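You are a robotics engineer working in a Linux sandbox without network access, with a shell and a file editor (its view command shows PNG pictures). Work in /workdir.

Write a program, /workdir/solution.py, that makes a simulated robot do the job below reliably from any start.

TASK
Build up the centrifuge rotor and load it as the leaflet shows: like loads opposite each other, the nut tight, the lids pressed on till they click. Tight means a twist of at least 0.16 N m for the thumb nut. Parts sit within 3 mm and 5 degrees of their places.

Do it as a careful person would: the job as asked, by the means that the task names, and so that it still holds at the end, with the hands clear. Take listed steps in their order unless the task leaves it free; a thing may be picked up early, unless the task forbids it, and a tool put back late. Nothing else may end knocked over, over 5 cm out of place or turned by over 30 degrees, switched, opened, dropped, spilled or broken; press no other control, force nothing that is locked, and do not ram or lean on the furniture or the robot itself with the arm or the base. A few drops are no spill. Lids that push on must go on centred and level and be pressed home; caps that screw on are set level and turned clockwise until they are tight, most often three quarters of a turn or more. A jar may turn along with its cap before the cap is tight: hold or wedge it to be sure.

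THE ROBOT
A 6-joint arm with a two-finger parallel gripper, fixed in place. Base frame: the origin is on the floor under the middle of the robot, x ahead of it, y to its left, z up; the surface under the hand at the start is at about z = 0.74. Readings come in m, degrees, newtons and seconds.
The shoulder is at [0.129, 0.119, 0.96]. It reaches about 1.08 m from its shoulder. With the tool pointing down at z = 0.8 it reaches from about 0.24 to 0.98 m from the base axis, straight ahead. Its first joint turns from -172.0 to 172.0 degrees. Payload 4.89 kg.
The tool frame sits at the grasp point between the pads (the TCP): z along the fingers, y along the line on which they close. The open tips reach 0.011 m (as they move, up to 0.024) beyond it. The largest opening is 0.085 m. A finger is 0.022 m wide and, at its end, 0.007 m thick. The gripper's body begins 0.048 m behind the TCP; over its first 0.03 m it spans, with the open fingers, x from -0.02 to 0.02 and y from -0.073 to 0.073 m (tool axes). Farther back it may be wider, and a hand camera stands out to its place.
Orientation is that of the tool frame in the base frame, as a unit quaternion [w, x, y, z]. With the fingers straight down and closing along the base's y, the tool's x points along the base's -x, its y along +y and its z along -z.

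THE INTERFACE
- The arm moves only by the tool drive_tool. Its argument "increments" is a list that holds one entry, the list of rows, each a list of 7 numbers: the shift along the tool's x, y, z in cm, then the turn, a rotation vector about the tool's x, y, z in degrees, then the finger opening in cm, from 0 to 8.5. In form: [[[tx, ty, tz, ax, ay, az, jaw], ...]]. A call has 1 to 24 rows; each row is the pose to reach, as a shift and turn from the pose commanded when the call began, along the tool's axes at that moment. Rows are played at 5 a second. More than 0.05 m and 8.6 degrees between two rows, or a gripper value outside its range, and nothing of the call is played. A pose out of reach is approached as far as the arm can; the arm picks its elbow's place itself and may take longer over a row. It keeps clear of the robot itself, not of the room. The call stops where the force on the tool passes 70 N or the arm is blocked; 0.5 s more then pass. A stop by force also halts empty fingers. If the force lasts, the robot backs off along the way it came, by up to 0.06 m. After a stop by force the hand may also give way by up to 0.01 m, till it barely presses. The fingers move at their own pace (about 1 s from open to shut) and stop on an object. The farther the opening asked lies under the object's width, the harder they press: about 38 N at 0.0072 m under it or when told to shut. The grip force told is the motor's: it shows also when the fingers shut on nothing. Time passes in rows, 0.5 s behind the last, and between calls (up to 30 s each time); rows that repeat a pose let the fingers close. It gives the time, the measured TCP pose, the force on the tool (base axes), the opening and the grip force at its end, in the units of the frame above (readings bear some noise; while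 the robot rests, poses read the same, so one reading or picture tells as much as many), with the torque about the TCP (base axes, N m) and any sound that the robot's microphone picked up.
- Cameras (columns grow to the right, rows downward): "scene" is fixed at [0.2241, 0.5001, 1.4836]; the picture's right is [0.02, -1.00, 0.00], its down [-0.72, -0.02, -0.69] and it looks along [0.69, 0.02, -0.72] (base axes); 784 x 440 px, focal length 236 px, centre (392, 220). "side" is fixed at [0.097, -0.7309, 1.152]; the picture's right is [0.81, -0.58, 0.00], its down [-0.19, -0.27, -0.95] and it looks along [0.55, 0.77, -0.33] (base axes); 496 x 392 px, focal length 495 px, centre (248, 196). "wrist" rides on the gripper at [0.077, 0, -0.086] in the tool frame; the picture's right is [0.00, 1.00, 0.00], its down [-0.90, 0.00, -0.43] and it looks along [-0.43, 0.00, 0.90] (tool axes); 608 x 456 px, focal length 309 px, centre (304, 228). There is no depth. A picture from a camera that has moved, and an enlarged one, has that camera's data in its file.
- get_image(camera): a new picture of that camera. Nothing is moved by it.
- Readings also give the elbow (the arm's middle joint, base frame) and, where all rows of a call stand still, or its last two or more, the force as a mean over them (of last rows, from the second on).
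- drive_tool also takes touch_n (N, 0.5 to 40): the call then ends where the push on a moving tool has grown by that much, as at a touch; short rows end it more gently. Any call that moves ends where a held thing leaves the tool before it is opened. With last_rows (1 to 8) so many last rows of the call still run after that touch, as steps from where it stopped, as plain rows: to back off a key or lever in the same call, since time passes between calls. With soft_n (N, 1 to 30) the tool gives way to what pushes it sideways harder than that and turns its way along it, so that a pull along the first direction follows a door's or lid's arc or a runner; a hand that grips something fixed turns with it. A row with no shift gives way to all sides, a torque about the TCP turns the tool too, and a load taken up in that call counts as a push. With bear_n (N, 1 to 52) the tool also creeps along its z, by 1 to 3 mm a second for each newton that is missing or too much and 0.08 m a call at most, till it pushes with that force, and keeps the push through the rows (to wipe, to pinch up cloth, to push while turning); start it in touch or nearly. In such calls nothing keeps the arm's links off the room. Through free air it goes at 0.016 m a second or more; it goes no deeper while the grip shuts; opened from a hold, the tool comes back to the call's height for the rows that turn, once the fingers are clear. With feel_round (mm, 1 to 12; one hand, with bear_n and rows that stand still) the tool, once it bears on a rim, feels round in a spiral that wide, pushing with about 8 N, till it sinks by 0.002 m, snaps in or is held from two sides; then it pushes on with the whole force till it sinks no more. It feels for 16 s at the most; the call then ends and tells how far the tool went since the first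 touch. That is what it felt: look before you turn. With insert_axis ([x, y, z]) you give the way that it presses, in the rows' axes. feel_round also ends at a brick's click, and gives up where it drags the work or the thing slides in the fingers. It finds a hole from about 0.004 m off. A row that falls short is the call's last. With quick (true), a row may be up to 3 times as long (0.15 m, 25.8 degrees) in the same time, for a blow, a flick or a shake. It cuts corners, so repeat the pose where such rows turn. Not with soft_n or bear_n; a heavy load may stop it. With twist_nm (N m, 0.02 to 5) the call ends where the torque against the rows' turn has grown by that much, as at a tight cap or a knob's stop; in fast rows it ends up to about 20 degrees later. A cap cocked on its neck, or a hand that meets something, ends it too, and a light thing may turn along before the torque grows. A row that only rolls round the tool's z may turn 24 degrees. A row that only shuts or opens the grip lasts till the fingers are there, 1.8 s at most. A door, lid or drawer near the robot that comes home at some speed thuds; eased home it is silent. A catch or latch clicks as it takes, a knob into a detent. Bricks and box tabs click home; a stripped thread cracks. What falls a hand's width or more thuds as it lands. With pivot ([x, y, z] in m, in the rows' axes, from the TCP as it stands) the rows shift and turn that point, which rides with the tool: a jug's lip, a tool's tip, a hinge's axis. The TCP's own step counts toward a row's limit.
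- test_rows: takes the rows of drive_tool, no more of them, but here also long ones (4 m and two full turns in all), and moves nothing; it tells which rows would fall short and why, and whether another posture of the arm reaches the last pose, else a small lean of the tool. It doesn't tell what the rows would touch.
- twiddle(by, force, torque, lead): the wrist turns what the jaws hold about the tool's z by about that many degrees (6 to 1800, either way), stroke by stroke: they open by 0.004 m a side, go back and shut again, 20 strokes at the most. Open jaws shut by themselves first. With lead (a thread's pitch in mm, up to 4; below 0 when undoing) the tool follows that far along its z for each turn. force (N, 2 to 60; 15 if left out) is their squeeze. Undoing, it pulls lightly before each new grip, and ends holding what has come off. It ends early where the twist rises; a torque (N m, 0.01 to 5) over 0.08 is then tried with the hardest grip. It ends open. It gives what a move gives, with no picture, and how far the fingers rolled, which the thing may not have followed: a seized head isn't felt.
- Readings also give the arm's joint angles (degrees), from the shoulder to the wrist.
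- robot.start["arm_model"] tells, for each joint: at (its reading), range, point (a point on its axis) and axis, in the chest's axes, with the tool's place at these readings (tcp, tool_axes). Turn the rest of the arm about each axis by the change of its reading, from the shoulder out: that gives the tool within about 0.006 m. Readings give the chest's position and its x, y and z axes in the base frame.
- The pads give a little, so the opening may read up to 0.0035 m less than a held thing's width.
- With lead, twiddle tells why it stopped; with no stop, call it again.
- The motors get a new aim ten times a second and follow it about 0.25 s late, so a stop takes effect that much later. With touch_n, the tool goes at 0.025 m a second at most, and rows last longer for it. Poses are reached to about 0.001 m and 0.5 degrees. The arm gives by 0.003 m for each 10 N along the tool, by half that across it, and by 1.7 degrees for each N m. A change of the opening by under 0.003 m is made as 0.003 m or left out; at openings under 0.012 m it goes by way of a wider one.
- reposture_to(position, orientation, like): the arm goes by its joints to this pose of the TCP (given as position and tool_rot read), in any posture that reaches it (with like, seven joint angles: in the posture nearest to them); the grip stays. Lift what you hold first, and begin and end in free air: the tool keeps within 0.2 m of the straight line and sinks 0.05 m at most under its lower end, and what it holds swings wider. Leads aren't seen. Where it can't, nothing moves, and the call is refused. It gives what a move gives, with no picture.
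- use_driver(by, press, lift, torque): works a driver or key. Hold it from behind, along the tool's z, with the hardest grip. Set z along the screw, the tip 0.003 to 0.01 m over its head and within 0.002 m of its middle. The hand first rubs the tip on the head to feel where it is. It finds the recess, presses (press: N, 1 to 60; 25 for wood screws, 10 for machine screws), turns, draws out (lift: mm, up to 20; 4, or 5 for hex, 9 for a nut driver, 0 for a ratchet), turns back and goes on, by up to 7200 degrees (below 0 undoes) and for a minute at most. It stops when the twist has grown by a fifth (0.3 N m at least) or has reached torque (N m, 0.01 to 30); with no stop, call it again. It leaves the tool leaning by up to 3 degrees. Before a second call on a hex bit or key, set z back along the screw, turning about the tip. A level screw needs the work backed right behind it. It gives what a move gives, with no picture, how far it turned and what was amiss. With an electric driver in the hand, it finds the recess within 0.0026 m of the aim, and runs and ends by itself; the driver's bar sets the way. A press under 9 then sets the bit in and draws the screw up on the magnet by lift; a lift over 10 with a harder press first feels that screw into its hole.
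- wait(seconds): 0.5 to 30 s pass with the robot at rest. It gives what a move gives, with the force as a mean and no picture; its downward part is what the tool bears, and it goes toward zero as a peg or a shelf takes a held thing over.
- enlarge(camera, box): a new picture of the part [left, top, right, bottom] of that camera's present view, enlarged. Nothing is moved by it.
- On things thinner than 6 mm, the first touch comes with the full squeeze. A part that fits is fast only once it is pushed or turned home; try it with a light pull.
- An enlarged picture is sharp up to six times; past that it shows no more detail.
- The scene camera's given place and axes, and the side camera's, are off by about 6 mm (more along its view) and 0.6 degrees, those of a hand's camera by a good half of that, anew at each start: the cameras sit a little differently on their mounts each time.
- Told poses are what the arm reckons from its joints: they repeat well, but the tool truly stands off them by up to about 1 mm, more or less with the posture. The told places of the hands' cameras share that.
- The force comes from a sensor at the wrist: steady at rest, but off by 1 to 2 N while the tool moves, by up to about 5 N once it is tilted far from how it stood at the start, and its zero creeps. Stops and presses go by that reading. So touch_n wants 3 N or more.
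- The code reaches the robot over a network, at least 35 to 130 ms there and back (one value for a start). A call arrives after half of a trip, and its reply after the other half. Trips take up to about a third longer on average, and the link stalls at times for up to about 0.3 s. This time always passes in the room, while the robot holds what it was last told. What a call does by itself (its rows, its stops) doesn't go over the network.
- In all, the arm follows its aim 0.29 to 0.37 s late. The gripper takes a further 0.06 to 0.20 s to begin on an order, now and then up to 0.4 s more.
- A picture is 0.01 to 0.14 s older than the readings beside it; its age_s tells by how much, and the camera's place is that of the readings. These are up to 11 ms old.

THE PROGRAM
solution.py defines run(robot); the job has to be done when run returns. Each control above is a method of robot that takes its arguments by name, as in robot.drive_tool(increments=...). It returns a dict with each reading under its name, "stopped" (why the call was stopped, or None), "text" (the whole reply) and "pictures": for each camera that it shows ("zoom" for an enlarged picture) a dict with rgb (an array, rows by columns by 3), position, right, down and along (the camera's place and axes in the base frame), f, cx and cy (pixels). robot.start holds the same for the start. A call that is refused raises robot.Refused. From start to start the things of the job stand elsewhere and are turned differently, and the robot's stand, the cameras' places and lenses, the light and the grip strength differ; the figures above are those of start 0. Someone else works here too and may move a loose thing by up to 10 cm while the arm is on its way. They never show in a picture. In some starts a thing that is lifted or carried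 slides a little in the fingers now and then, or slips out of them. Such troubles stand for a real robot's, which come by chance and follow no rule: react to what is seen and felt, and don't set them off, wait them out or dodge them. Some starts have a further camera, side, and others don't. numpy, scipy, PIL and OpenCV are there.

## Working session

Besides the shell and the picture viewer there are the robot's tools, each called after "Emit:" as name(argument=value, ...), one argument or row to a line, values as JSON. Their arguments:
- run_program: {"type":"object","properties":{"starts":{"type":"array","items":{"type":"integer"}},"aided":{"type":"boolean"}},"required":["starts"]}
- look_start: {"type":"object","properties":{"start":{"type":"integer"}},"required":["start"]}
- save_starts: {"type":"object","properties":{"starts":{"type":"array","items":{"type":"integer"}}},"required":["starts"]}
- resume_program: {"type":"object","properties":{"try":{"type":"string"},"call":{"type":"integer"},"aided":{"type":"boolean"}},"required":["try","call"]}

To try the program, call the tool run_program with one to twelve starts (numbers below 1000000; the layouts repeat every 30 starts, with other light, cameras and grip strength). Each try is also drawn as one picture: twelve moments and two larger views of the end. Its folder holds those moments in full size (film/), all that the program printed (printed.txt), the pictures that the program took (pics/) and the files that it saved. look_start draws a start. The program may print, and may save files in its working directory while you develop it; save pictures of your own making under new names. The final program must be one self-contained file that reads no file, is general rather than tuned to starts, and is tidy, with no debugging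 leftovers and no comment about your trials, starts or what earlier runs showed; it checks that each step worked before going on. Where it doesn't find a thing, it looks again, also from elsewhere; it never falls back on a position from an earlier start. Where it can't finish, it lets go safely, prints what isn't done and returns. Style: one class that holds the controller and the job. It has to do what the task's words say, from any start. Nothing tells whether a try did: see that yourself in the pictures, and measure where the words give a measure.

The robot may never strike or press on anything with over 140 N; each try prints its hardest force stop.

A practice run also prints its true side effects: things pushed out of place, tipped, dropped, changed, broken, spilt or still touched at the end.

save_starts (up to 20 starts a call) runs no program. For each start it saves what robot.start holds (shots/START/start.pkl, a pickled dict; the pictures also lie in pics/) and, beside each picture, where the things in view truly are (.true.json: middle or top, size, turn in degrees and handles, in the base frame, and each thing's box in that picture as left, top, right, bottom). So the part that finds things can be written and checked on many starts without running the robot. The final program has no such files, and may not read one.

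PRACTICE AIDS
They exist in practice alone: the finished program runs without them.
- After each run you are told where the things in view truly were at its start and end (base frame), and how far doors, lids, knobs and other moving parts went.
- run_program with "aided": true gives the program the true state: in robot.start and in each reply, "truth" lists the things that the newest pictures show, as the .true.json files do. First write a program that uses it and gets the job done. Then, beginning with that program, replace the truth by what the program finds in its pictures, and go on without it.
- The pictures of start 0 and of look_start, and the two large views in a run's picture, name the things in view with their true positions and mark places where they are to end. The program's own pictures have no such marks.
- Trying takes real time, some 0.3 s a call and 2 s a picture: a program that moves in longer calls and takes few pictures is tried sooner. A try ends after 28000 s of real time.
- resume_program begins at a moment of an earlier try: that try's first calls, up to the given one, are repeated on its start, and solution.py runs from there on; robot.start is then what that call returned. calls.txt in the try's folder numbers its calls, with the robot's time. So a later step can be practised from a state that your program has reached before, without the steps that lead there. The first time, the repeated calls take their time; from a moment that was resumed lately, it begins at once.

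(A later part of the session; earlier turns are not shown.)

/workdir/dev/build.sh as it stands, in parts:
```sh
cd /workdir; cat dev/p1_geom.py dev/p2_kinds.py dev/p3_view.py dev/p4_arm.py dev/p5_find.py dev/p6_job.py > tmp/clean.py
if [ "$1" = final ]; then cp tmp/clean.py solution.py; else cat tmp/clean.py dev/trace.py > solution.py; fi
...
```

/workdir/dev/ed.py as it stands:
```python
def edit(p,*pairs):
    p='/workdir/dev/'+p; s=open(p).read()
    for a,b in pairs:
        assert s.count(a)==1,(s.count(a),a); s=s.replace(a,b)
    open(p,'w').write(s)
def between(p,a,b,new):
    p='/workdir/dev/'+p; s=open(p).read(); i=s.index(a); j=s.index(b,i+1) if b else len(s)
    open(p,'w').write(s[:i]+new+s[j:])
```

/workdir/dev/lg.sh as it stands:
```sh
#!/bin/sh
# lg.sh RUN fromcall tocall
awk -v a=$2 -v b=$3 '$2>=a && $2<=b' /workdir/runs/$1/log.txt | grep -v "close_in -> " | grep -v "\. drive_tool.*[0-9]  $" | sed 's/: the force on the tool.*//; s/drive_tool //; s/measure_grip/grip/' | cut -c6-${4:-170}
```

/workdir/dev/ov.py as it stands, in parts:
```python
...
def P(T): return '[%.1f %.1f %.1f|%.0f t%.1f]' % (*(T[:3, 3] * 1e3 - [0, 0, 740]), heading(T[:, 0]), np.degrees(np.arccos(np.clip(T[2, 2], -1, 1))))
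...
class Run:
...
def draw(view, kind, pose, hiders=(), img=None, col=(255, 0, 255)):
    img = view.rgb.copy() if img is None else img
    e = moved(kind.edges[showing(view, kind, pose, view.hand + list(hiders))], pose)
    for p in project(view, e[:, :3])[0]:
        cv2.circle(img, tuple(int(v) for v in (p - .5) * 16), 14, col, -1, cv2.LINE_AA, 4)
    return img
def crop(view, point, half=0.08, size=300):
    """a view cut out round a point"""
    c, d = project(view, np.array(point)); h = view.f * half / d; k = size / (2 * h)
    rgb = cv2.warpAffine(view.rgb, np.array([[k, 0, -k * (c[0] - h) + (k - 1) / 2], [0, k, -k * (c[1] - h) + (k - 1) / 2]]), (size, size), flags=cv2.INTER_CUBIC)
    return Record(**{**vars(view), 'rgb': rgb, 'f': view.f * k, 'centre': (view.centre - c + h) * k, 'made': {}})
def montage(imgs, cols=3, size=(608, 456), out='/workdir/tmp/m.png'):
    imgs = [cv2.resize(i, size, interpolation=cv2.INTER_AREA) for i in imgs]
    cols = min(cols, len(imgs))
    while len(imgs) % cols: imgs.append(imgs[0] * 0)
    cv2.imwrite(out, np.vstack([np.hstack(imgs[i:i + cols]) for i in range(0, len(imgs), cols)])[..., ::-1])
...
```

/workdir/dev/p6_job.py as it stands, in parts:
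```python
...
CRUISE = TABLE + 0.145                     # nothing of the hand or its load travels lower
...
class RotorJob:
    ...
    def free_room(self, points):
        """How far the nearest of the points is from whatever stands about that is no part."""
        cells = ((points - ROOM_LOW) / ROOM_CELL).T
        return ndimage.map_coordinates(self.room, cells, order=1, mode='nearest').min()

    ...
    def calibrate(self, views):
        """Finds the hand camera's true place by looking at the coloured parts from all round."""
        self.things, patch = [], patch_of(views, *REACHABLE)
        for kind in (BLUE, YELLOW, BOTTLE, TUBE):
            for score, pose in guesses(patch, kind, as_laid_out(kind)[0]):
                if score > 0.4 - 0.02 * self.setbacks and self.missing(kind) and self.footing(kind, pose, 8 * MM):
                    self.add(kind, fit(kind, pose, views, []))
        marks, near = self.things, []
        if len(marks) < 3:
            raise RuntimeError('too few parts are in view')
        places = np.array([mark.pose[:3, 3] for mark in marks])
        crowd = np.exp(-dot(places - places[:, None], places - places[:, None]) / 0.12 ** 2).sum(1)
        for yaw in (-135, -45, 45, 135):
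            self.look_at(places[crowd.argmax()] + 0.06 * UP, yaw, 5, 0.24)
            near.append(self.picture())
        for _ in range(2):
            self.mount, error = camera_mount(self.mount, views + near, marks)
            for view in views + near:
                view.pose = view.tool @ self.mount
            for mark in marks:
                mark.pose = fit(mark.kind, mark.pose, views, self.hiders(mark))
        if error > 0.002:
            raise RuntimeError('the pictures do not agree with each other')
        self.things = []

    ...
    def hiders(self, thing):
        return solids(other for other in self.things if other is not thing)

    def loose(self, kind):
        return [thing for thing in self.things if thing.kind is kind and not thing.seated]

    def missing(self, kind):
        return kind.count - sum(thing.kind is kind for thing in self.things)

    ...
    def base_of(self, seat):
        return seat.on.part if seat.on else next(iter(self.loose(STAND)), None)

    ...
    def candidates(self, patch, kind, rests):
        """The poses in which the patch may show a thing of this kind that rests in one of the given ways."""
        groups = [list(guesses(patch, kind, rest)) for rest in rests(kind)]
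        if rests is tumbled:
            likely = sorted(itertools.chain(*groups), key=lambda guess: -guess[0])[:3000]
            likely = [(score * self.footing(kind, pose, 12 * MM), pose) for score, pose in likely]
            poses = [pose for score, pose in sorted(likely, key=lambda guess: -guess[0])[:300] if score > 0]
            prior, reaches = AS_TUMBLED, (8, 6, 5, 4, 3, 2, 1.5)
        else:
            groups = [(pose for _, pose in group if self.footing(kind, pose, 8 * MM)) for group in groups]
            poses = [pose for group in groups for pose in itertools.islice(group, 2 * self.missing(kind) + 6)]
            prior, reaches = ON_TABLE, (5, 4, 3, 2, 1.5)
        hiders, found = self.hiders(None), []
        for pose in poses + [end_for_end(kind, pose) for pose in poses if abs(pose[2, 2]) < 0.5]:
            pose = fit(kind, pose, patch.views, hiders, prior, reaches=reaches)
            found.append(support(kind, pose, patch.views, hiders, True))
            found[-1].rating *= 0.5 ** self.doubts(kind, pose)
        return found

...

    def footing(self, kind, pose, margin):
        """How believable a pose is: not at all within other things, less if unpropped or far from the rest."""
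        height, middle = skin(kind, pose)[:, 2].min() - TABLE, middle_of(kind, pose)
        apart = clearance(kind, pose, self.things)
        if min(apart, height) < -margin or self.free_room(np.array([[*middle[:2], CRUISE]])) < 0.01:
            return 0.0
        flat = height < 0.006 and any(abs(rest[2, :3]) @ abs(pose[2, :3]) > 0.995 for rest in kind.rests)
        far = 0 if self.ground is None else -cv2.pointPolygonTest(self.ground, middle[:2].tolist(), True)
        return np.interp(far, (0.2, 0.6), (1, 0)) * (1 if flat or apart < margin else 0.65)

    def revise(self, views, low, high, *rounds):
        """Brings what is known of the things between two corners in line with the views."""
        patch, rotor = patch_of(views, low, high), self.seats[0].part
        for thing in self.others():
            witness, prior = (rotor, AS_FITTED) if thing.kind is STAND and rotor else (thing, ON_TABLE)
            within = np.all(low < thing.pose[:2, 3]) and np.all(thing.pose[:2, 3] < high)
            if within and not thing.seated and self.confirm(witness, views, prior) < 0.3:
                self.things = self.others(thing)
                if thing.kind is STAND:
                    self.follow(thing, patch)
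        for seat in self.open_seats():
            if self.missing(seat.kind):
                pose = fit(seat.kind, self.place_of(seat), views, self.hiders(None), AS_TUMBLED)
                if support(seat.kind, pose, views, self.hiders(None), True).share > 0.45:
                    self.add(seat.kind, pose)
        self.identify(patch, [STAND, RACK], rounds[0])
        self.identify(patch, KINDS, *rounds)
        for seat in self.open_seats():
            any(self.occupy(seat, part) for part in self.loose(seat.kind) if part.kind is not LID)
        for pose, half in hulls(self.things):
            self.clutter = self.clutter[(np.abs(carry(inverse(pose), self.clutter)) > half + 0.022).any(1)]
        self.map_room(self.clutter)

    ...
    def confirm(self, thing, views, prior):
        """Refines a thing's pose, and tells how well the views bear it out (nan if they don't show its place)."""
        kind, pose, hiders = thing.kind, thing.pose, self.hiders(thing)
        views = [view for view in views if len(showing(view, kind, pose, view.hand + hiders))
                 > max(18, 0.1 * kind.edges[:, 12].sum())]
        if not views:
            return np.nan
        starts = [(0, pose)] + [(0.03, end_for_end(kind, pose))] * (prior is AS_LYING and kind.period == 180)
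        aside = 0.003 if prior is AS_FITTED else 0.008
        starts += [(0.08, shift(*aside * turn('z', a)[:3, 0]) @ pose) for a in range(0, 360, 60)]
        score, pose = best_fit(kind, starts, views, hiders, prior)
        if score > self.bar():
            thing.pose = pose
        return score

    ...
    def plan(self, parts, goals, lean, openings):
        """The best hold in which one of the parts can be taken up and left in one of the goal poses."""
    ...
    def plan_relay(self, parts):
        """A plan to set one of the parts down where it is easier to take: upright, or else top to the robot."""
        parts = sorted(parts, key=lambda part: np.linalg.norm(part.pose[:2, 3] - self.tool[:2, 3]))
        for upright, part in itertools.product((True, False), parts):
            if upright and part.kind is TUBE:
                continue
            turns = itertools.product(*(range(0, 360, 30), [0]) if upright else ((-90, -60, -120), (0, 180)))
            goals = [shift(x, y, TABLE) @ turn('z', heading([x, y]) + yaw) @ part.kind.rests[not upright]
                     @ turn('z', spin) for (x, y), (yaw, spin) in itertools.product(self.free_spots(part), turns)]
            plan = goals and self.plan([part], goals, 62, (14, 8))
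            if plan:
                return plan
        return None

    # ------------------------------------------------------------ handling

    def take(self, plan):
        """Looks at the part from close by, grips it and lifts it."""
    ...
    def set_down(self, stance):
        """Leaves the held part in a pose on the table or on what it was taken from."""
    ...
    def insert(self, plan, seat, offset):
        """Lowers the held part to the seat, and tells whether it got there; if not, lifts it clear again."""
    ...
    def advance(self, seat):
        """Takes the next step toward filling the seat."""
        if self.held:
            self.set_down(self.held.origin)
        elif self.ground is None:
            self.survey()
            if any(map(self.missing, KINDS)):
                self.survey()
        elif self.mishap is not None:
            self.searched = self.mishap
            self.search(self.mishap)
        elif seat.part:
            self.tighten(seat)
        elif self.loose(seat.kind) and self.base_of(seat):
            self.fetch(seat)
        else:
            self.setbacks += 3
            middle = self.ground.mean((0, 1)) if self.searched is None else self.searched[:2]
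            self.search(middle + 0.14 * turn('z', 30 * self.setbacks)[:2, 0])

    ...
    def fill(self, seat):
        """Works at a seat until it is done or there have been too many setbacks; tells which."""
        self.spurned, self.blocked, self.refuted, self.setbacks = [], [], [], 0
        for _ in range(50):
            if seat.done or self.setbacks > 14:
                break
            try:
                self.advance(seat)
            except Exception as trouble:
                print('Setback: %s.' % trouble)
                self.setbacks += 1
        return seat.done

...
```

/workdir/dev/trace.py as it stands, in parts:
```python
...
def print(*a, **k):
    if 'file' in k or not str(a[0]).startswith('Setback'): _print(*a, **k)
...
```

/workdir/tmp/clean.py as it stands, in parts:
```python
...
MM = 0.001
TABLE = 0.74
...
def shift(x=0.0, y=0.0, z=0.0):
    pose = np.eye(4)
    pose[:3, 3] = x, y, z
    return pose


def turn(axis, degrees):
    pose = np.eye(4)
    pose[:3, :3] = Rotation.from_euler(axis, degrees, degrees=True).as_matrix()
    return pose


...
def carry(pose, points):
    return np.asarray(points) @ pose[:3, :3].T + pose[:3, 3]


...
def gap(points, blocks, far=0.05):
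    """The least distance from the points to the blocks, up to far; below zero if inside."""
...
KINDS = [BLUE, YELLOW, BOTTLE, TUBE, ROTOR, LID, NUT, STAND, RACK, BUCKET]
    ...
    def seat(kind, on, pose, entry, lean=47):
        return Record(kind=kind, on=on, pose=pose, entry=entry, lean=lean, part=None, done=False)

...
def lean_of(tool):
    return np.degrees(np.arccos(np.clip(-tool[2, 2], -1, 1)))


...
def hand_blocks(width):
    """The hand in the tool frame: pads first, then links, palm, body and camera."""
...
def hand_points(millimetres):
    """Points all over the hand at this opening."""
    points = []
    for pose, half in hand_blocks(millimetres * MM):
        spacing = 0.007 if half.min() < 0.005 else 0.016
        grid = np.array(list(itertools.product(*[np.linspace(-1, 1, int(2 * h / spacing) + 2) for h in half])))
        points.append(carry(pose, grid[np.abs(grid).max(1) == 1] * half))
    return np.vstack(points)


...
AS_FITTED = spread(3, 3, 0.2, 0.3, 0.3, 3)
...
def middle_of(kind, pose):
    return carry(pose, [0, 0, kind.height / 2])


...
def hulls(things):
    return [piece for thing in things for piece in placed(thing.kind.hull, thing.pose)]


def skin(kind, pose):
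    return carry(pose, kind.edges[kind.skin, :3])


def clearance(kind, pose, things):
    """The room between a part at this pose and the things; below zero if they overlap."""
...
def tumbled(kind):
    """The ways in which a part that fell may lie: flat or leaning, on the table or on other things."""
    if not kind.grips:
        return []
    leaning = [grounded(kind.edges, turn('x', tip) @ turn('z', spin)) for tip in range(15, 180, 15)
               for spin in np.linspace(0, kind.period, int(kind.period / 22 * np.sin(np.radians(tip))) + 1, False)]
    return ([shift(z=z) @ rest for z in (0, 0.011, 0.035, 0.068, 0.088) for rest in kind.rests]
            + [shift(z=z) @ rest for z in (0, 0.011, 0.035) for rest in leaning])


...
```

View /workdir/runs/025_start38/film.png

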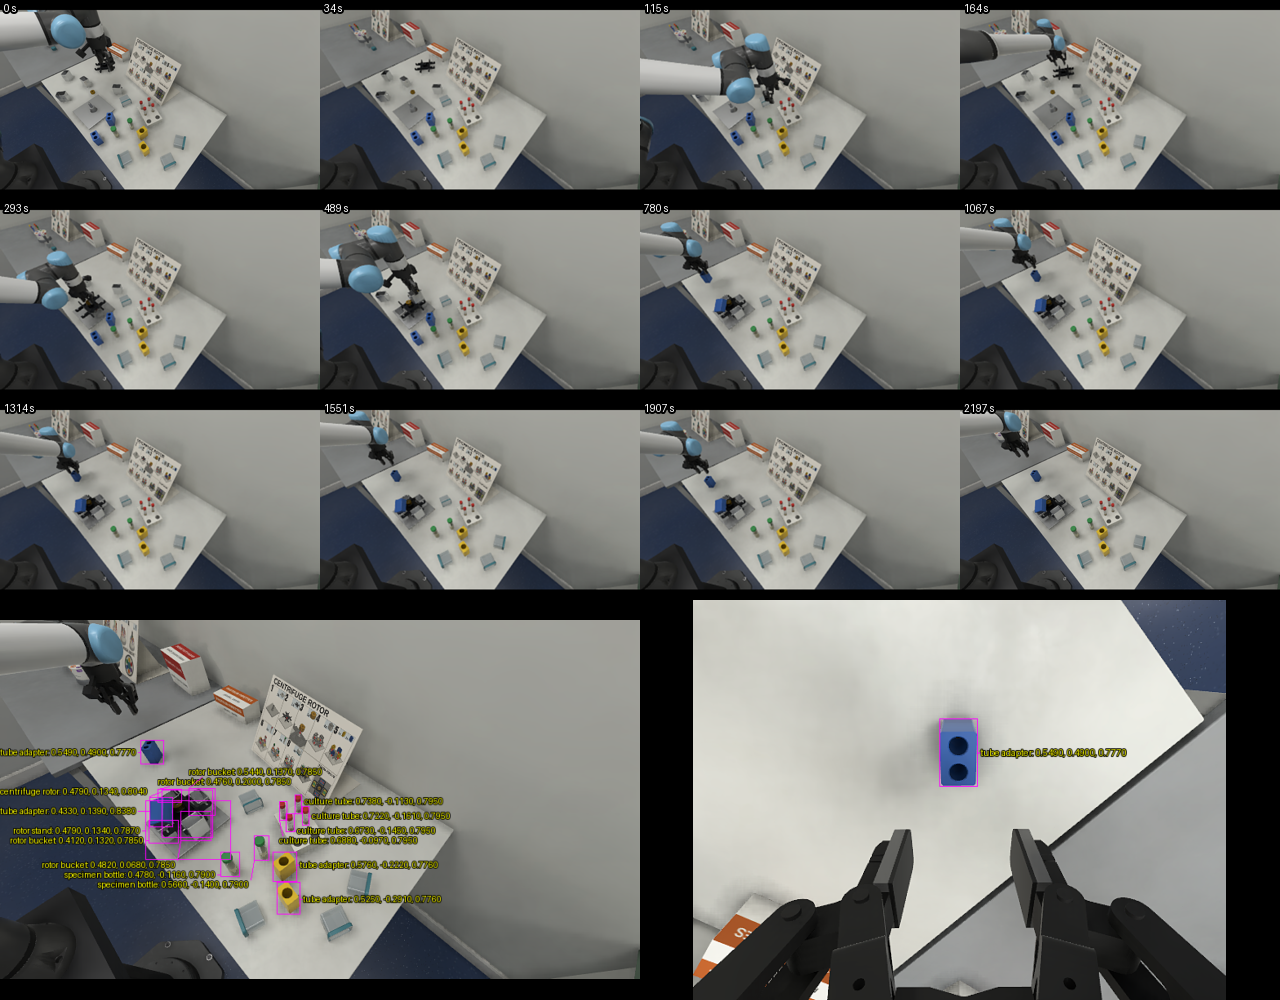

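```bash
cd /workdir; sh dev/lg.sh 025_start38 236 420 150 | grep -v 'travel\|look_at' | head -70; sh dev/lg.sh 025_start38 1150 1400 150 | grep -v 'travel\|look_at' | tail -22
```

```text
 236     confirm -> bucket q0.79 [477.7 199.7 11.6|2 t0.0] (0.7 0.2 0.0|-0.0 -0.0 -0.3) #41
 236     occupy -> seat err (0.7 0.2 0.0|-0.0 -0.0 -0.3)
 236  advance ======== blue adapter 6 clock 538.5
 237    plan -> cost 1.0 (hold 0.0 w33 take 0.1 o51 lean 0 leave 0.9 o41 lean 0) [509.4 -21.8 -0.0|50 t0.0]
 241      confirm -> blue adapter q0.89 [510.1 -21.4 -0.0|50 t0.1] (0.3 -0.1 -0.0|-0.0 0.1 0.0) #46
 245     take -> width 32.8 clock 551.4
 248      confirm -> bucket q0.67 [413.4 130.4 11.6|-88 t0.0] (-0.1 -0.0 -0.0|-0.0 0.0 -0.4) #47
 249      grip -> q0.80 (0.1 0.0 4.2|0.2 0.1 -0.1) foot [ 0.2 -0.2  4.2] #48
 251      . drive 6 z 211.7 [-0.7, 0.9, 0.1] [-0.13, -0.1, 0.01] 0.0232 stopped in row 6: the held thing left the tool; the commande 
 251      !! insert the blue adapter slipped out of the fingers clock 560.9
 251  advance ======== blue adapter 6 clock 560.9
 251   search [0.414 0.13  0.896]
 265     confirm -> rotor q0.40 [479.4 133.5 45.9|92 t0.1] (0.1 0.4 0.0|0.0 0.0 -0.4) #49
 265    revise -> missing ['blue adapter']
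 265    survey 
 331      confirm -> rotor q0.40 [479.2 133.3 45.8|92 t0.0] (-0.1 0.6 -0.0|-0.0 -0.1 -0.4) #51
 331     revise -> missing ['blue adapter']
 331  advance ======== blue adapter 6 clock 673.1
 331    plan -> none
 332    plan -> cost 1.0 (hold 0.0 w33 take 1.0 o51 lean 0 leave 0.0 o47 lean 0) [392.2 -65.8 0.0|79 t0.0]
 337     confirm -> blue adapter q0.92 [392.2 -65.4 -0.0|-102 t0.0] (-0.0 -0.0 -0.0|0.0 -0.0 -0.1) #68
 341    take -> width 32.8 clock 720.3
 344     grip -> q0.85 (-0.3 -0.0 -0.0|-0.2 0.1 0.1) foot [-0.1  0.2 -0. ] #69
 347     . drive 4 z 88.1 [-0.7, 0.8, 0.9] [-0.11, -0.15, 0.01] 0.0328 stopped in row 8: F  
 350     confirm -> blue adapter q0.89 [490.5 339.9 0.0|35 t0.1] (-0.2 -0.1 0.0|-0.0 0.0 -0.1) #70
 350  advance ======== blue adapter 6 clock 738.1
 350    plan -> none
 351    plan -> cost 0.0 (hold 0.0 w33 take 0.0 o51 lean 0 leave 0.0 o47 lean 0) [490.5 339.9 0.0|35 t0.1]
 355     confirm -> blue adapter q0.89 [490.3 340.1 -0.0|35 t0.1] (0.1 0.3 -0.0|-0.0 0.0 -0.0) #72
 359    take -> width 32.8 clock 749.9
 361     grip -> q0.83 (-0.3 -0.0 0.1|0.0 -0.2 0.0) foot [-0.5 -0.1  0.1] #73
 364     . drive 4 z 88.3 [-1.0, 0.4, 1.4] [-0.07, -0.19, 0.02] 0.0328 stopped in row 7: F  
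 367     confirm -> blue adapter q0.89 [490.3 460.2 -0.0|43 t0.0] (0.1 -0.2 -0.0|-0.0 0.0 -0.2) #74
 367  advance ======== blue adapter 6 clock 762.8
 367    plan -> none
 368    plan -> cost 0.0 (hold 0.0 w33 take 0.0 o51 lean 0 leave 0.0 o47 lean 0) [490.3 460.2 -0.0|43 t0.0]
 372     confirm -> blue adapter q0.89 [490.2 460.3 -0.0|43 t0.1] (0.2 -0.0 0.0|-0.0 0.0 -0.0) #76
 376    take -> width 32.8 clock 775.5
 378     grip -> q0.84 (0.4 0.0 -0.0|0.3 0.2 0.0) foot [ 0.5 -0.4 -0. ] #77
 381     . drive 4 z 87.6 [-1.1, 0.3, 1.0] [-0.02, -0.23, 0.01] 0.0328 stopped in row 8: F  
 384     confirm -> blue adapter q0.90 [489.7 459.5 -0.0|43 t0.0] (-0.9 -0.0 -0.0|-0.0 0.0 -0.1) #78
 384  advance ======== blue adapter 6 clock 788.4
 384    plan -> none
 385    plan -> cost 0.0 (hold 0.0 w33 take 0.0 o51 lean 0 leave 0.0 o47 lean 0) [489.7 459.5 -0.0|43 t0.0]
 389     confirm -> blue adapter q0.88 [490.1 459.9 -0.0|43 t0.1] (0.3 -0.1 -0.0|-0.0 0.0 0.0) #80
 393    take -> width 32.8 clock 800.9
 395     grip -> q0.85 (-0.2 -0.0 -0.2|-0.3 -0.0 0.0) foot [-0.3  0.3 -0.2] #81
 398     . drive 4 z 87.8 [0.0, 0.9, 0.2] [-0.08, -0.02, 0.02] 0.0328 stopped in row 8: F  
 401     confirm -> blue adapter q0.87 [550.5 490.0 0.0|42 t0.0] (0.1 0.1 0.0|-0.0 0.0 0.4) #82
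 401  advance ======== blue adapter 6 clock 813.8
 401    plan -> none
 402    plan -> cost 0.0 (hold 0.0 w33 take 0.0 o51 lean 0 leave 0.0 o47 lean 0) [550.5 490.0 0.0|42 t0.0]
 406     confirm -> blue adapter q0.87 [550.5 490.1 0.0|42 t0.1] (0.4 0.0 0.0|-0.0 0.0 -0.1) #84
 410    take -> width 32.8 clock 826.1
 412     grip -> q0.83 (0.4 -0.0 0.3|0.1 0.1 -0.0) foot [ 0.6 -0.1  0.3] #85
 415     . drive 4 z 88.1 [-0.4, 0.3, 1.0] [-0.05, -0.08, 0.01] 0.0328 stopped in row 7: F  
 418     confirm -> blue adapter q0.88 [549.6 489.7 0.0|42 t0.0] (-0.4 -0.2 0.0|-0.0 0.0 0.3) #86
 418  advance ======== blue adapter 6 clock 838.7
 418    plan -> none
 419    plan -> cost 0.0 (hold 0.0 w33 take 0.0 o51 lean 0 leave 0.0 o47 lean 0) [549.6 489.7 0.0|42 t0.0]
1259     confirm -> blue adapter q0.87 [549.4 490.5 -0.0|42 t0.1] (0.2 -0.0 -0.0|-0.0 0.0 -0.1) #276
1263    take -> width 32.8 clock 2135.5
1265     grip -> q0.86 (-0.1 0.0 -0.1|0.3 -0.1 -0.0) foot [-0.2 -0.4 -0.1] #277
1268     . drive 4 z 88.0 [-0.8, 0.7, 2.0] [-0.14, -0.11, 0.01] 0.0328 stopped in row 8: F  
1271     confirm -> blue adapter q0.89 [550.2 490.5 0.0|42 t0.0] (-0.2 -0.4 0.0|-0.0 0.0 -0.1) #278
1271  advance ======== blue adapter 6 clock 2147.8
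1271    plan -> none
1272    plan -> cost 0.0 (hold 0.0 w33 take 0.0 o51 lean 0 leave 0.0 o47 lean 0) [550.2 490.5 0.0|42 t0.0]
1276     confirm -> blue adapter q0.87 [550.1 490.5 -0.0|42 t0.1] (0.1 0.0 -0.0|-0.0 0.0 -0.0) #280
1280    take -> width 33.2 clock 2159.3
1282     grip -> q0.87 (-0.4 -0.0 -0.7|-0.2 -0.0 0.1) foot [-0.4  0.3 -0.7] #281
1285     . drive 4 z 87.5 [-0.7, 0.7, 1.9] [-0.08, -0.12, 0.01] 0.0332 stopped in row 7: F  
1288     confirm -> blue adapter q0.87 [550.2 489.9 0.0|42 t0.1] (0.1 0.2 0.0|-0.0 0.1 0.1) #282
1288  advance ======== blue adapter 6 clock 2171.6
1288    plan -> none
1289    plan -> cost 0.0 (hold 0.0 w33 take 0.0 o51 lean 0 leave 0.0 o47 lean 0) [550.2 489.9 0.0|42 t0.1]
1293     confirm -> blue adapter q0.87 [550.0 489.6 -0.0|42 t0.1] (-0.1 -0.1 -0.0|-0.0 -0.0 -0.0) #284
1297    take -> width 32.8 clock 2183.3
1299     grip -> q0.86 (-0.1 0.0 -0.7|0.4 0.0 0.0) foot [-0.1 -0.4 -0.7] #285
1302     . drive 4 z 87.3 [-0.1, 0.8, 1.9] [-0.13, 0.03, 0.0] 0.0328 stopped in row 8: F  
1305     confirm -> blue adapter q0.89 [549.8 489.9 -0.0|42 t0.0] (-0.2 -0.3 -0.0|-0.0 0.0 0.2) #286
1306  END clock 2197.1 cpu 492 rss 594 MB
```

```bash
cd /workdir; sh dev/lg.sh 025_start29 125 460 150 | grep -v 'travel\|look_at' | head -110
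```

```text
 128      confirm -> bucket q0.82 [586.8 362.4 -0.0|37 t0.1] (-0.4 0.0 -0.0|-0.0 -0.1 0.2) #15
 132     take -> width 39.9 clock 378.2
 133       . drive z 229.4 [0.3, 0.3, -0.5] [-0.04, 0.04, -0.01] 0.03 stopped in row 6: the held thing left the tool; the commande {'heard': 'thu
 133  advance ======== bucket 2 clock 380.3
 133   search [0.573 0.321 0.922]
 147     confirm -> rotor q0.63 [567.5 163.2 45.8|88 t0.0] (0.3 0.1 -0.1|0.0 -0.0 -0.1) #16
 147     confirm -> bucket q0.23 [476.6 411.2 -0.0|83 t0.0] (0.3 1.4 0.0|-0.0 0.0 1.0) #17
 147     add -> bucket[473.4 413.0 -0.0|75 t0.0] q0.56 r0.27
 147     add -> bucket[575.0 340.2 20.0|-34 t90.0] q0.52 r0.22
 147    revise -> missing []
 147  advance ======== bucket 2 clock 399.8
 148    plan -> cost 1.6 (hold 1.0 w40 take 0.0 o58 lean 0 leave 0.5 o48 lean 0) [473.4 413.0 -0.0|75 t0.0]
 153      confirm -> bucket q0.80 [473.3 412.5 -0.0|75 t0.0] (-0.2 -0.1 -0.0|-0.0 -0.0 -0.1) #23
 157     take -> width 39.9 clock 428.8
 159      confirm -> rotor q0.78 [567.4 163.1 45.8|88 t0.1] (-0.1 0.1 -0.0|-0.0 -0.0 0.0) #24
 160      grip -> q0.80 (-0.0 0.1 -0.1|0.0 -0.0 0.0) foot [-0.1  0.1 -0.1] #25
 164      grip -> q0.79 (-0.1 0.1 -0.1|0.0 -0.1 0.0) foot [-0.1  0.1 -0.1] #26
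 167      . drive 6 z 91.0 [0.4, -0.3, 1.7] [0.05, 0.0, 0.01] 0.0399 stopped in row 6: F  
 167     insert -> True left -0.5
 170     confirm -> bucket q0.83 [501.4 165.1 11.5|89 t0.0] (0.3 -0.0 -0.0|-0.0 0.0 0.1) #27
 170     occupy -> seat err (0.3 -0.0 -0.0|-0.0 0.0 0.1)
 170  advance ======== bucket 3 clock 449.2
 170    plan -> none
 171    plan -> cost 13.3 (hold 2.0 w58 take 8.3 o76 lean 45 leave 3.0 o72 lean 45) [574.8 340.6 20.0|-34 t90.0]
 176     confirm -> bucket q0.78 [575.0 339.8 20.0|-34 t90.0] (-0.1 -0.0 0.7|-0.0 0.1 0.0) #29
 178     . drive 5 z 43.1 [1.4, 1.0, 0.7] [-0.14, 0.18, 0.05] 0.0764 stopped in row 9: F  
 180     !! take the bucket did not come between the fingers clock 471.3
 180  advance ======== bucket 3 clock 471.3
 180   search [0.556 0.312 0.76 ]
 194     confirm -> rotor q0.62 [567.6 163.2 45.7|90 t0.1] (0.1 -0.1 -0.1|-0.0 -0.0 1.3) #30
 194     add -> bucket[575.3 340.3 20.8|-34 t90.5] q0.48 r0.19
 194    revise -> missing []
 194  advance ======== bucket 3 clock 490.1
 194    plan -> none
 195    plan -> cost 15.0 (hold 2.0 w58 take 8.5 o76 lean 45 leave 3.0 o72 lean 45) [575.3 340.3 20.8|-34 t90.5]
 201     confirm -> bucket q0.56 [574.7 340.2 20.8|-34 t90.6] (-0.2 0.0 0.2|0.0 0.1 0.0) #34
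 203     . drive 5 z 42.6 [1.4, 0.8, 1.5] [-0.19, 0.2, 0.08] 0.0764 stopped in row 9: F  
 205     !! take the bucket did not come between the fingers clock 541.7
 205  advance ======== bucket 3 clock 541.7
 205   search [0.556 0.313 0.76 ]
 219     confirm -> rotor q0.62 [567.3 163.5 45.7|91 t0.2] (0.3 0.2 -0.1|-0.1 0.0 1.2) #35
 219     add -> bucket[574.9 340.3 20.5|-34 t90.0] q0.50 r0.19
 219    revise -> missing []
 219  advance ======== bucket 3 clock 560.2
 219    plan -> none
 220    plan -> cost 16.3 (hold 2.0 w58 take 8.3 o76 lean 45 leave 3.0 o72 lean 45) [574.9 340.3 20.5|-34 t90.0]
 226     confirm -> bucket q0.72 [575.0 339.8 20.5|-34 t90.0] (0.0 -0.0 0.6|-0.0 0.1 0.0) #39
 228     . drive 5 z 31.8 [0.8, 0.9, 0.7] [-0.12, 0.11, 0.01] 0.0764 stopped in row 12: F 
 230     !! take the bucket did not come between the fingers clock 612.8
 230  advance ======== bucket 3 clock 612.8
 230   search [0.556 0.312 0.761]
 244     confirm -> rotor q0.61 [567.3 163.5 45.6|92 t0.2] (0.0 0.1 -0.1|0.0 -0.0 0.9) #40
 244     add -> bucket[578.4 337.5 19.8|-34 t89.2] q0.36 r0.11
 244    revise -> missing []
 244  advance ======== bucket 3 clock 631.6
 244    plan -> none
 244    plan -> none
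 245    plan -> cost 2.1 (hold 2.0 w58 take 0.1 o76 lean 0 leave 0.0 o72 lean 0) [578.4 337.5 19.8|-34 t89.2]
 247     confirm -> bucket q0.39 [578.2 337.7 19.8|146 t89.2] (0.3 -0.0 -0.1|-0.0 -0.3 0.0) #43
 249     confirm -> bucket q0.35 [577.8 337.6 19.8|145 t89.3] (0.6 -0.0 0.3|-0.1 0.1 0.0) #44
 249     !! take the bucket is not where it was clock 667.9
 249  advance ======== bucket 3 clock 667.9
 249   search [0.56 0.31 0.76]
 263     confirm -> rotor q0.64 [567.3 163.6 45.6|92 t0.2] (0.1 -0.0 -0.0|0.0 -0.0 0.1) #45
 263     add -> bucket[575.2 340.3 20.4|-34 t90.0] q0.47 r0.19
 263    revise -> missing []
 263  advance ======== bucket 3 clock 687.6
 263    plan -> none
 263    plan -> none
 264    plan -> cost 2.2 (hold 2.0 w58 take 0.2 o76 lean 1 leave 0.0 o72 lean 0) [575.2 340.3 20.4|-34 t90.0]
 267     confirm -> bucket q0.45 [575.4 340.5 20.4|145 t90.0] (-0.0 -0.0 -0.3|-0.0 0.9 0.0) #48
 269     confirm -> bucket q0.61 [574.6 339.9 20.4|146 t90.0] (0.3 0.0 1.0|0.0 -0.5 0.0) #49
 273    take -> width 58.5 clock 734.6
 275     grip -> q0.79 (0.1 0.1 0.6|0.6 0.0 -0.2) foot [0.1 0.2 0.6] #50
 278     . drive 4 z 32.2 [1.1, 0.0, 0.0] [0.05, 0.09, 0.0] 0.0581 stopped in row 8: F  
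 281     confirm -> bucket q0.81 [636.3 510.9 20.0|129 t90.0] (0.2 0.0 0.1|-0.0 -0.0 -0.0) #51
 281  advance ======== bucket 3 clock 748.8
 281    plan -> none
 282    plan -> cost 8.0 (hold 2.0 w58 take 2.0 o76 lean 30 leave 4.0 o72 lean 59) [636.3 510.9 20.0|129 t90.0]
 286     confirm -> bucket q0.84 [636.5 511.3 20.0|129 t90.0] (-0.1 -0.1 0.2|0.0 0.1 0.0) #53
 290    take -> width 58.1 clock 764.0
 293     grip -> q0.87 (-0.4 0.1 -0.3|0.2 -0.2 0.1) foot [-0.4  0.  -0.4] #54
 296     . drive 4 z 35.9 [0.2, 1.9, -1.1] [-0.16, 0.33, 0.22] 0.0581 stopped in row 8: F  
 299     confirm -> bucket q0.88 [460.5 459.5 -0.0|75 t0.0] (-0.1 -0.3 -0.0|0.0 -0.0 0.1) #55
 299  advance ======== bucket 3 clock 781.8
 300    plan -> cost 1.6 (hold 1.0 w40 take 0.0 o58 lean 0 leave 0.6 o48 lean 0) [460.5 459.5 -0.0|75 t0.0]
 305      confirm -> bucket q0.79 [459.9 459.3 -0.1|75 t0.0] (-0.2 0.2 -0.0|-0.0 -0.0 -0.2) #57
 309     take -> width 39.9 clock 799.3
 311      confirm -> rotor q0.76 [567.6 163.3 45.6|92 t0.2] (-0.3 -0.3 -0.0|-0.0 -0.0 0.0) #58
 312      grip -> q0.80 (-0.1 0.1 0.3|0.1 0.0 0.0) foot [-0.1 -0.   0.3] #59
 316      grip -> q0.78 (-0.2 0.1 0.3|0.1 0.0 0.1) foot [-0.1  0.   0.3] #60
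 319      . drive 6 z 91.8 [0.3, -0.3, 1.8] [0.07, 0.09, 0.02] 0.0399 stopped in row 6: F  
 319     insert -> True left 0.2
 322     confirm -> bucket q0.82 [633.4 166.4 11.3|92 t0.0] (0.8 0.2 0.0|-0.0 -0.0 0.1) #61
 322     occupy -> seat err (0.8 0.2 0.0|-0.0 -0.0 0.1)
 322  advance ======== bucket 4 clock 819.6
 323    plan -> cost 1.4 (hold 1.0 w40 take 0.0 o58 lean 0 leave 0.4 o48 lean 0) [420.4 315.6 0.0|24 t0.0]
 327      confirm -> bucket q0.87 [420.6 315.2 -0.0|24 t0.1] (0.2 -0.1 -0.0|0.0 -0.1 0.2) #63
 331     take -> width 39.9 clock 833.5
 333      confirm -> rotor q0.75 [567.6 163.4 45.6|92 t0.2] (0.1 0.0 -0.0|-0.0 0.0 0.1) #64
 334      grip -> q0.85 (0.3 0.1 1.1|0.1 -0.0 -0.1) foot [ 0.3 -0.   1.1] #65
 338      grip -> q0.80 (0.3 0.1 1.2|0.2 -0.0 -0.1) foot [ 0.3 -0.1  1.2] #66
 341      . drive 6 z 92.7 [1.1, 0.3, 1.9] [-0.04, 0.06, 0.0] 0.0399 stopped in row 6: F  
 341     insert -> True left 0.2
 344     confirm -> bucket q0.63 [569.9 97.6 11.3|3 t0.0] (-0.0 0.2 0.0|0.0 -0.0 0.5) #67
 344     occupy -> seat err (-0.0 0.2 0.0|0.0 -0.0 0.5)
 344  advance ======== bucket 5 clock 853.7
 345    plan -> cost 1.6 (hold 1.0 w40 take 0.2 o58 lean 0 leave 0.4 o48 lean 0) [731.3 142.8 0.0|90 t0.0]
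 349      confirm -> bucket q0.83 [731.6 142.5 -0.0|90 t0.1] (0.0 0.2 -0.0|-0.0 -0.1 -0.1) #70
 353     take -> width 39.9 clock 868.1
```

```bash
cd /workdir; cat > tmp/touch.py <<'E'
import sys; sys.path.insert(0,'dev')
from ov import *
def tool_of(rep):
    w,x,y,z=rep['tool_rot']; T=shift(*rep['position']); T[:3,:3]=Rotation.from_quat([x,y,z,w]).as_matrix(); return T
name=sys.argv[1]; r=Run(name)
for tag,call in [a.split(':') for a in sys.argv[2:]]:
    job=r.job(tag); rep=r.rec['replies'][int(call)-1][2]; T=tool_of(rep); w=rep['grip_width']
    print(call,P(T),'lean %.0f'%lean_of(T),rep['force'],rep['wrist_torque'],w,'prev',r.rec['replies'][int(call)-2][2].get('force'),r.rec['replies'][int(call)-2][2].get('wrist_torque'))
    names=['pad','pad','finger','finger','link','link','knuckle','knuckle','palm','body','bump','camera']
    for nm,(pose,half) in zip(names,hand_blocks(w)):
        g=np.array(list(itertools.product(*[np.linspace(-1,1,int(2*h/0.002)+2) for h in half]))); g=g[np.abs(g).max(1)==1]*half
        pts=carry(T@pose,g)
        out=[(round(gap(pts,hulls([t]))*1e3,1),t.kind.name+('*' if t.seated else '')) for t in job.things]
        out=[o for o in sorted(out) if o[0]<12]
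        if out or pts[:,2].min()<TABLE+.012: print('   ',nm,out,'table %.0f'%((pts[:,2].min()-TABLE)*1e3))
E
python tmp/touch.py 025_start29 a170:178 a194:203 a219:228; python dev/ov.py 025_start29 29 34 39 44
```

```text
178 [545.4 295.8 43.1|56 t135.2] lean 45 [1.4, 1.0, 0.7] [-0.14, 0.18, 0.05] 0.0764 prev [0.5, 0.5, 1.3] [-0.15, 0.11, 0.02]
    pad [(np.float64(2.5), 'bucket')] table 25
    pad [(np.float64(1.7), 'bucket')] table 25
    finger [(np.float64(11.9), 'bucket')] table 32
    finger [(np.float64(11.0), 'bucket')] table 32
    link [(np.float64(4.1), 'rotor*')] table 50
    link [(np.float64(11.6), 'bucket')] table 50
    knuckle [(np.float64(-2.5), 'rotor*'), (np.float64(11.9), 'nut*')] table 58
    knuckle [(np.float64(10.0), 'bucket')] table 58
    palm [(np.float64(-2.6), 'rotor*')] table 63
    body [(np.float64(9.9), 'bucket*')] table 86
    bump [(np.float64(-0.5), 'bucket*'), (np.float64(-0.0), 'rotor*')] table 58
203 [545.9 296.5 42.6|55 t134.4] lean 46 [1.4, 0.8, 1.5] [-0.19, 0.2, 0.08] 0.0764 prev [1.0, 0.9, 1.0] [-0.17, 0.15, 0.04]
    pad [(np.float64(1.7), 'bucket')] table 24
    pad [(np.float64(1.4), 'bucket')] table 25
    finger [(np.float64(11.0), 'bucket')] table 31
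    finger [(np.float64(10.7), 'bucket')] table 32
    link [(np.float64(1.8), 'rotor*')] table 48
    knuckle [(np.float64(-2.1), 'rotor*'), (np.float64(11.4), 'nut*')] table 56
    knuckle [(np.float64(10.7), 'bucket')] table 57
    palm [(np.float64(-2.2), 'rotor*')] table 61
    body [(np.float64(7.9), 'bucket*')] table 84
    bump [(np.float64(-1.6), 'bucket*'), (np.float64(-0.7), 'rotor*')] table 56
228 [551.9 306.5 31.8|56 t135.5] lean 45 [0.8, 0.9, 0.7] [-0.12, 0.11, 0.01] 0.0764 prev [1.1, 0.5, 1.5] [-0.17, 0.18, 0.06]
    pad [(np.float64(1.5), 'bucket')] table 14
    pad [(np.float64(0.9), 'bucket')] table 13
    finger [(np.float64(8.1), 'bucket')] table 21
    finger [(np.float64(7.6), 'bucket')] table 20
    link [(np.float64(0.9), 'rotor*'), (np.float64(9.5), 'bucket')] table 39
    link [(np.float64(8.9), 'bucket')] table 38
    knuckle [(np.float64(-0.5), 'rotor*')] table 47
    knuckle [(np.float64(9.4), 'bucket')] table 46
    palm [(np.float64(-0.4), 'rotor*')] table 52
    body [(np.float64(8.5), 'rotor*'), (np.float64(11.1), 'bucket*')] table 75
    bump [(np.float64(0.7), 'bucket*'), (np.float64(3.2), 'rotor*')] table 47
```

View /workdir/tmp/m.png

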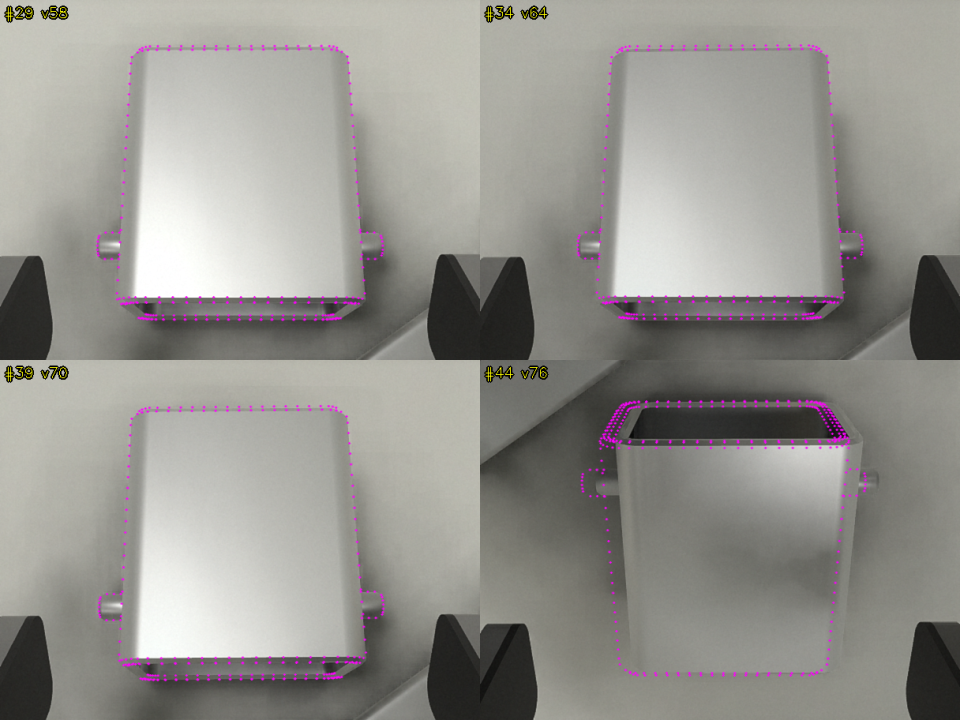

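```bash
cd /workdir; cp tmp/clean.py old/clean_025.py; python - <<'E'
import sys; sys.path.insert(0,'dev')
from ed import *
edit('p5_find.py',("""    return ([shift(z=z) @ rest for z in (0, 0.011, 0.035, 0.068, 0.088) for rest in kind.rests]
            + [shift(z=z) @ rest for z in (0, 0.011, 0.035) for rest in leaning])
""","""    return [shift(z=z * MM) @ rest for z in (0, 12, 30, 50, 70, 90, 110) for rest in kind.rests + leaning]
"""))
edit('p4_arm.py',("spacing = 0.007 if half.min() < 0.005 else 0.016","spacing = 0.007 if half.min() < 0.03 else 0.016"))
between('p6_job.py','    def footing(self','    def revise(self','''    def footing(self, kind, pose, margin):
        """How believable a pose is: less if it is unpropped, jammed into other things, or far from the rest."""
        height, middle = skin(kind, pose)[:, 2].min() - TABLE, middle_of(kind, pose)
        alike = clearance(kind, pose, [thing for thing in self.things if thing.kind.paint == kind.paint])
        if min(alike, height) < -margin or self.free_room(np.array([[*middle[:2], CRUISE]])) < 0.01:
            return 0.0
        apart = min(alike, clearance(kind, pose, [thing for thing in self.things if thing.kind.paint != kind.paint]))
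        flat = height < 0.006 and any(abs(rest[2, :3]) @ abs(pose[2, :3]) > 0.995 for rest in kind.rests)
        far = 0 if self.ground is None else -cv2.pointPolygonTest(self.ground, middle[:2].tolist(), True)
        return np.interp(far, (0.2, 0.6), (1, 0)) * (1 if -margin < apart and (flat or apart < margin) else 0.6)

''')
edit('p6_job.py',("if self.footing(kind, pose, 8 * MM)) for group in groups]","if self.footing(kind, pose, 8 * MM) > 0.6) for group in groups]"),
("self.missing(kind) and self.footing(kind, pose, 8 * MM):","self.missing(kind) and self.footing(kind, pose, 8 * MM) == 1:"),
("""        aside = 0.003 if prior is AS_FITTED else 0.008
        starts += [(0.08, shift(*aside * turn('z', a)[:3, 0]) @ pose) for a in range(0, 360, 60)]
""","""        starts += [(0.08, shift(*aside * turn('z', a)[:3, 0]) @ pose)
                   for aside in (0.003, 0.008)[:1 if prior is AS_FITTED else 2] for a in range(0, 360, 60)]
"""),
("""            if plan:
                self.take(plan)
                return self.set_down(plan.leave)
""","""            if plan:
                self.setbacks += 1
                self.take(plan)
                return self.set_down(plan.leave)
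"""),
("elif self.loose(seat.kind) and self.base_of(seat):","elif self.loose(seat.kind) and self.base_of(seat) and (not self.missing(seat.kind) or self.setbacks > 6):"),
("self.setbacks > 14","self.setbacks > 18"))
E
sh dev/build.sh; cat > tmp/tc4.py <<'E'
import sys; sys.path.insert(0,'dev'); sys.path.insert(0,'tmp')
from ov import *
for a in sys.argv[1:]:
    name,call=a.split(':'); call=int(call)
    r=Run(name); job,views,low,high=r.revise(call); t0=time.process_time()
    before=list(job.things); F=[]; c=job.candidates; job.candidates=lambda *a:(lambda x:(F.extend(x),x)[1])(c(*a))
    job.revise(views,low,high,(lying_flat,.42),(tumbled,.3))
    print(name,call,'%.0fs'%(time.process_time()-t0),'missing',[k.name for k in KINDS for _ in range(job.missing(k))])
    print('   gone',[t.kind.name+P(t.pose) for t in before if not any(t is u for u in job.things)])
    new=[t for t in job.things if not any(t is u for u in before)]
    print('   new ',[t.kind.name+P(t.pose)+''.join(' q%.2f r%.2f'%(f.share,f.rating) for f in F if f.pose is t.pose) for t in new],flush=True)
    job.things=[t for t in job.things if not any(t is u for u in new)]; shown=[]
    for k in KINDS:
        fs=[f for f in sorted(F,key=lambda f:-f.rating) if f.kind is k]; seen=[]
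        for f in fs:
            if len(seen)<4 and all(np.linalg.norm(middle_of(k,f.pose)-middle_of(k,g.pose))>0.01 or abs(f.pose[:3,2]@g.pose[:3,2]-1)>.05 for g in seen):
                seen.append(f); print('      ',k.name,P(f.pose),'q%.2f r%.2f'%(f.share,f.rating),'foot %.2f'%job.footing(k,f.pose,3*MM),middle_of(k,f.pose).round(3))
        shown+=seen[:1]
    montage([draw(crop(v,middle_of(f.kind,f.pose),0.09,340),f.kind,f.pose,job.hiders(None)) for f in shown for v in views],4,(340,340),'/workdir/tmp/m_%s_%d.png'%(name,call))
E
python tmp/tc4.py 025_start38:265 019_start24:93 > tmp/o1.txt & python tmp/tc4.py 019_start28:146 > tmp/o2.txt; wait; cat tmp/o1.txt tmp/o2.txt
```

```text
1614 tmp/clean.py
025_start38 265 123s missing []
   gone []
   new  ['blue adapter[408.5 118.9 85.1|-59 t66.7] q0.64 r0.40']
       blue adapter [408.5 118.9 85.1|-59 t66.7] q0.64 r0.40 foot 0.60 [0.434 0.14  0.84 ]
       blue adapter [461.0 162.4 114.4|-59 t113.1] q0.53 r0.27 foot 0.60 [0.435 0.141 0.84 ]
       blue adapter [403.1 -16.3 51.9|64 t91.7] q0.31 r0.07 foot 0.00 [ 0.395 -0.052  0.791]
       blue adapter [461.0 169.2 102.9|176 t112.6] q0.30 r0.07 foot 0.60 [0.435 0.148 0.829]
019_start24 93 72s missing []
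   gone []
   new  ['rotor[681.7 409.1 35.9|-159 t27.4] q0.55 r0.97']
       rotor [681.7 409.1 35.9|-159 t27.4] q0.55 r0.97 foot 1.00 [0.685 0.417 0.792]
       rotor [684.6 418.4 57.8|-63 t153.7] q0.25 r0.13 foot 1.00 [0.682 0.411 0.782]
       rotor [682.9 414.7 30.9|27 t4.0] q0.11 r-0.27 foot 0.60 [0.682 0.416 0.789]
       rotor [678.1 361.0 93.7|175 t89.4] q0.08 r-0.30 foot 0.60 [0.68  0.379 0.834]
019_start28 146 107s missing []
   gone []
   new  ['bucket[438.6 335.6 71.9|-57 t164.1] q0.61 r0.29']
       bucket [438.6 335.6 71.9|-57 t164.1] q0.61 r0.29 foot 1.00 [0.441 0.327 0.78 ]
       bucket [612.1 114.9 72.6|-33 t48.9] q0.30 r0.03 foot 0.60 [0.615 0.14  0.834]
       bucket [632.8 160.3 77.0|-35 t71.9] q0.33 r0.02 foot 0.60 [0.612 0.137 0.827]
       bucket [380.4 299.9 20.0|13 t90.0] q0.25 r0.02 foot 0.00 [0.388 0.268 0.76 ]
```

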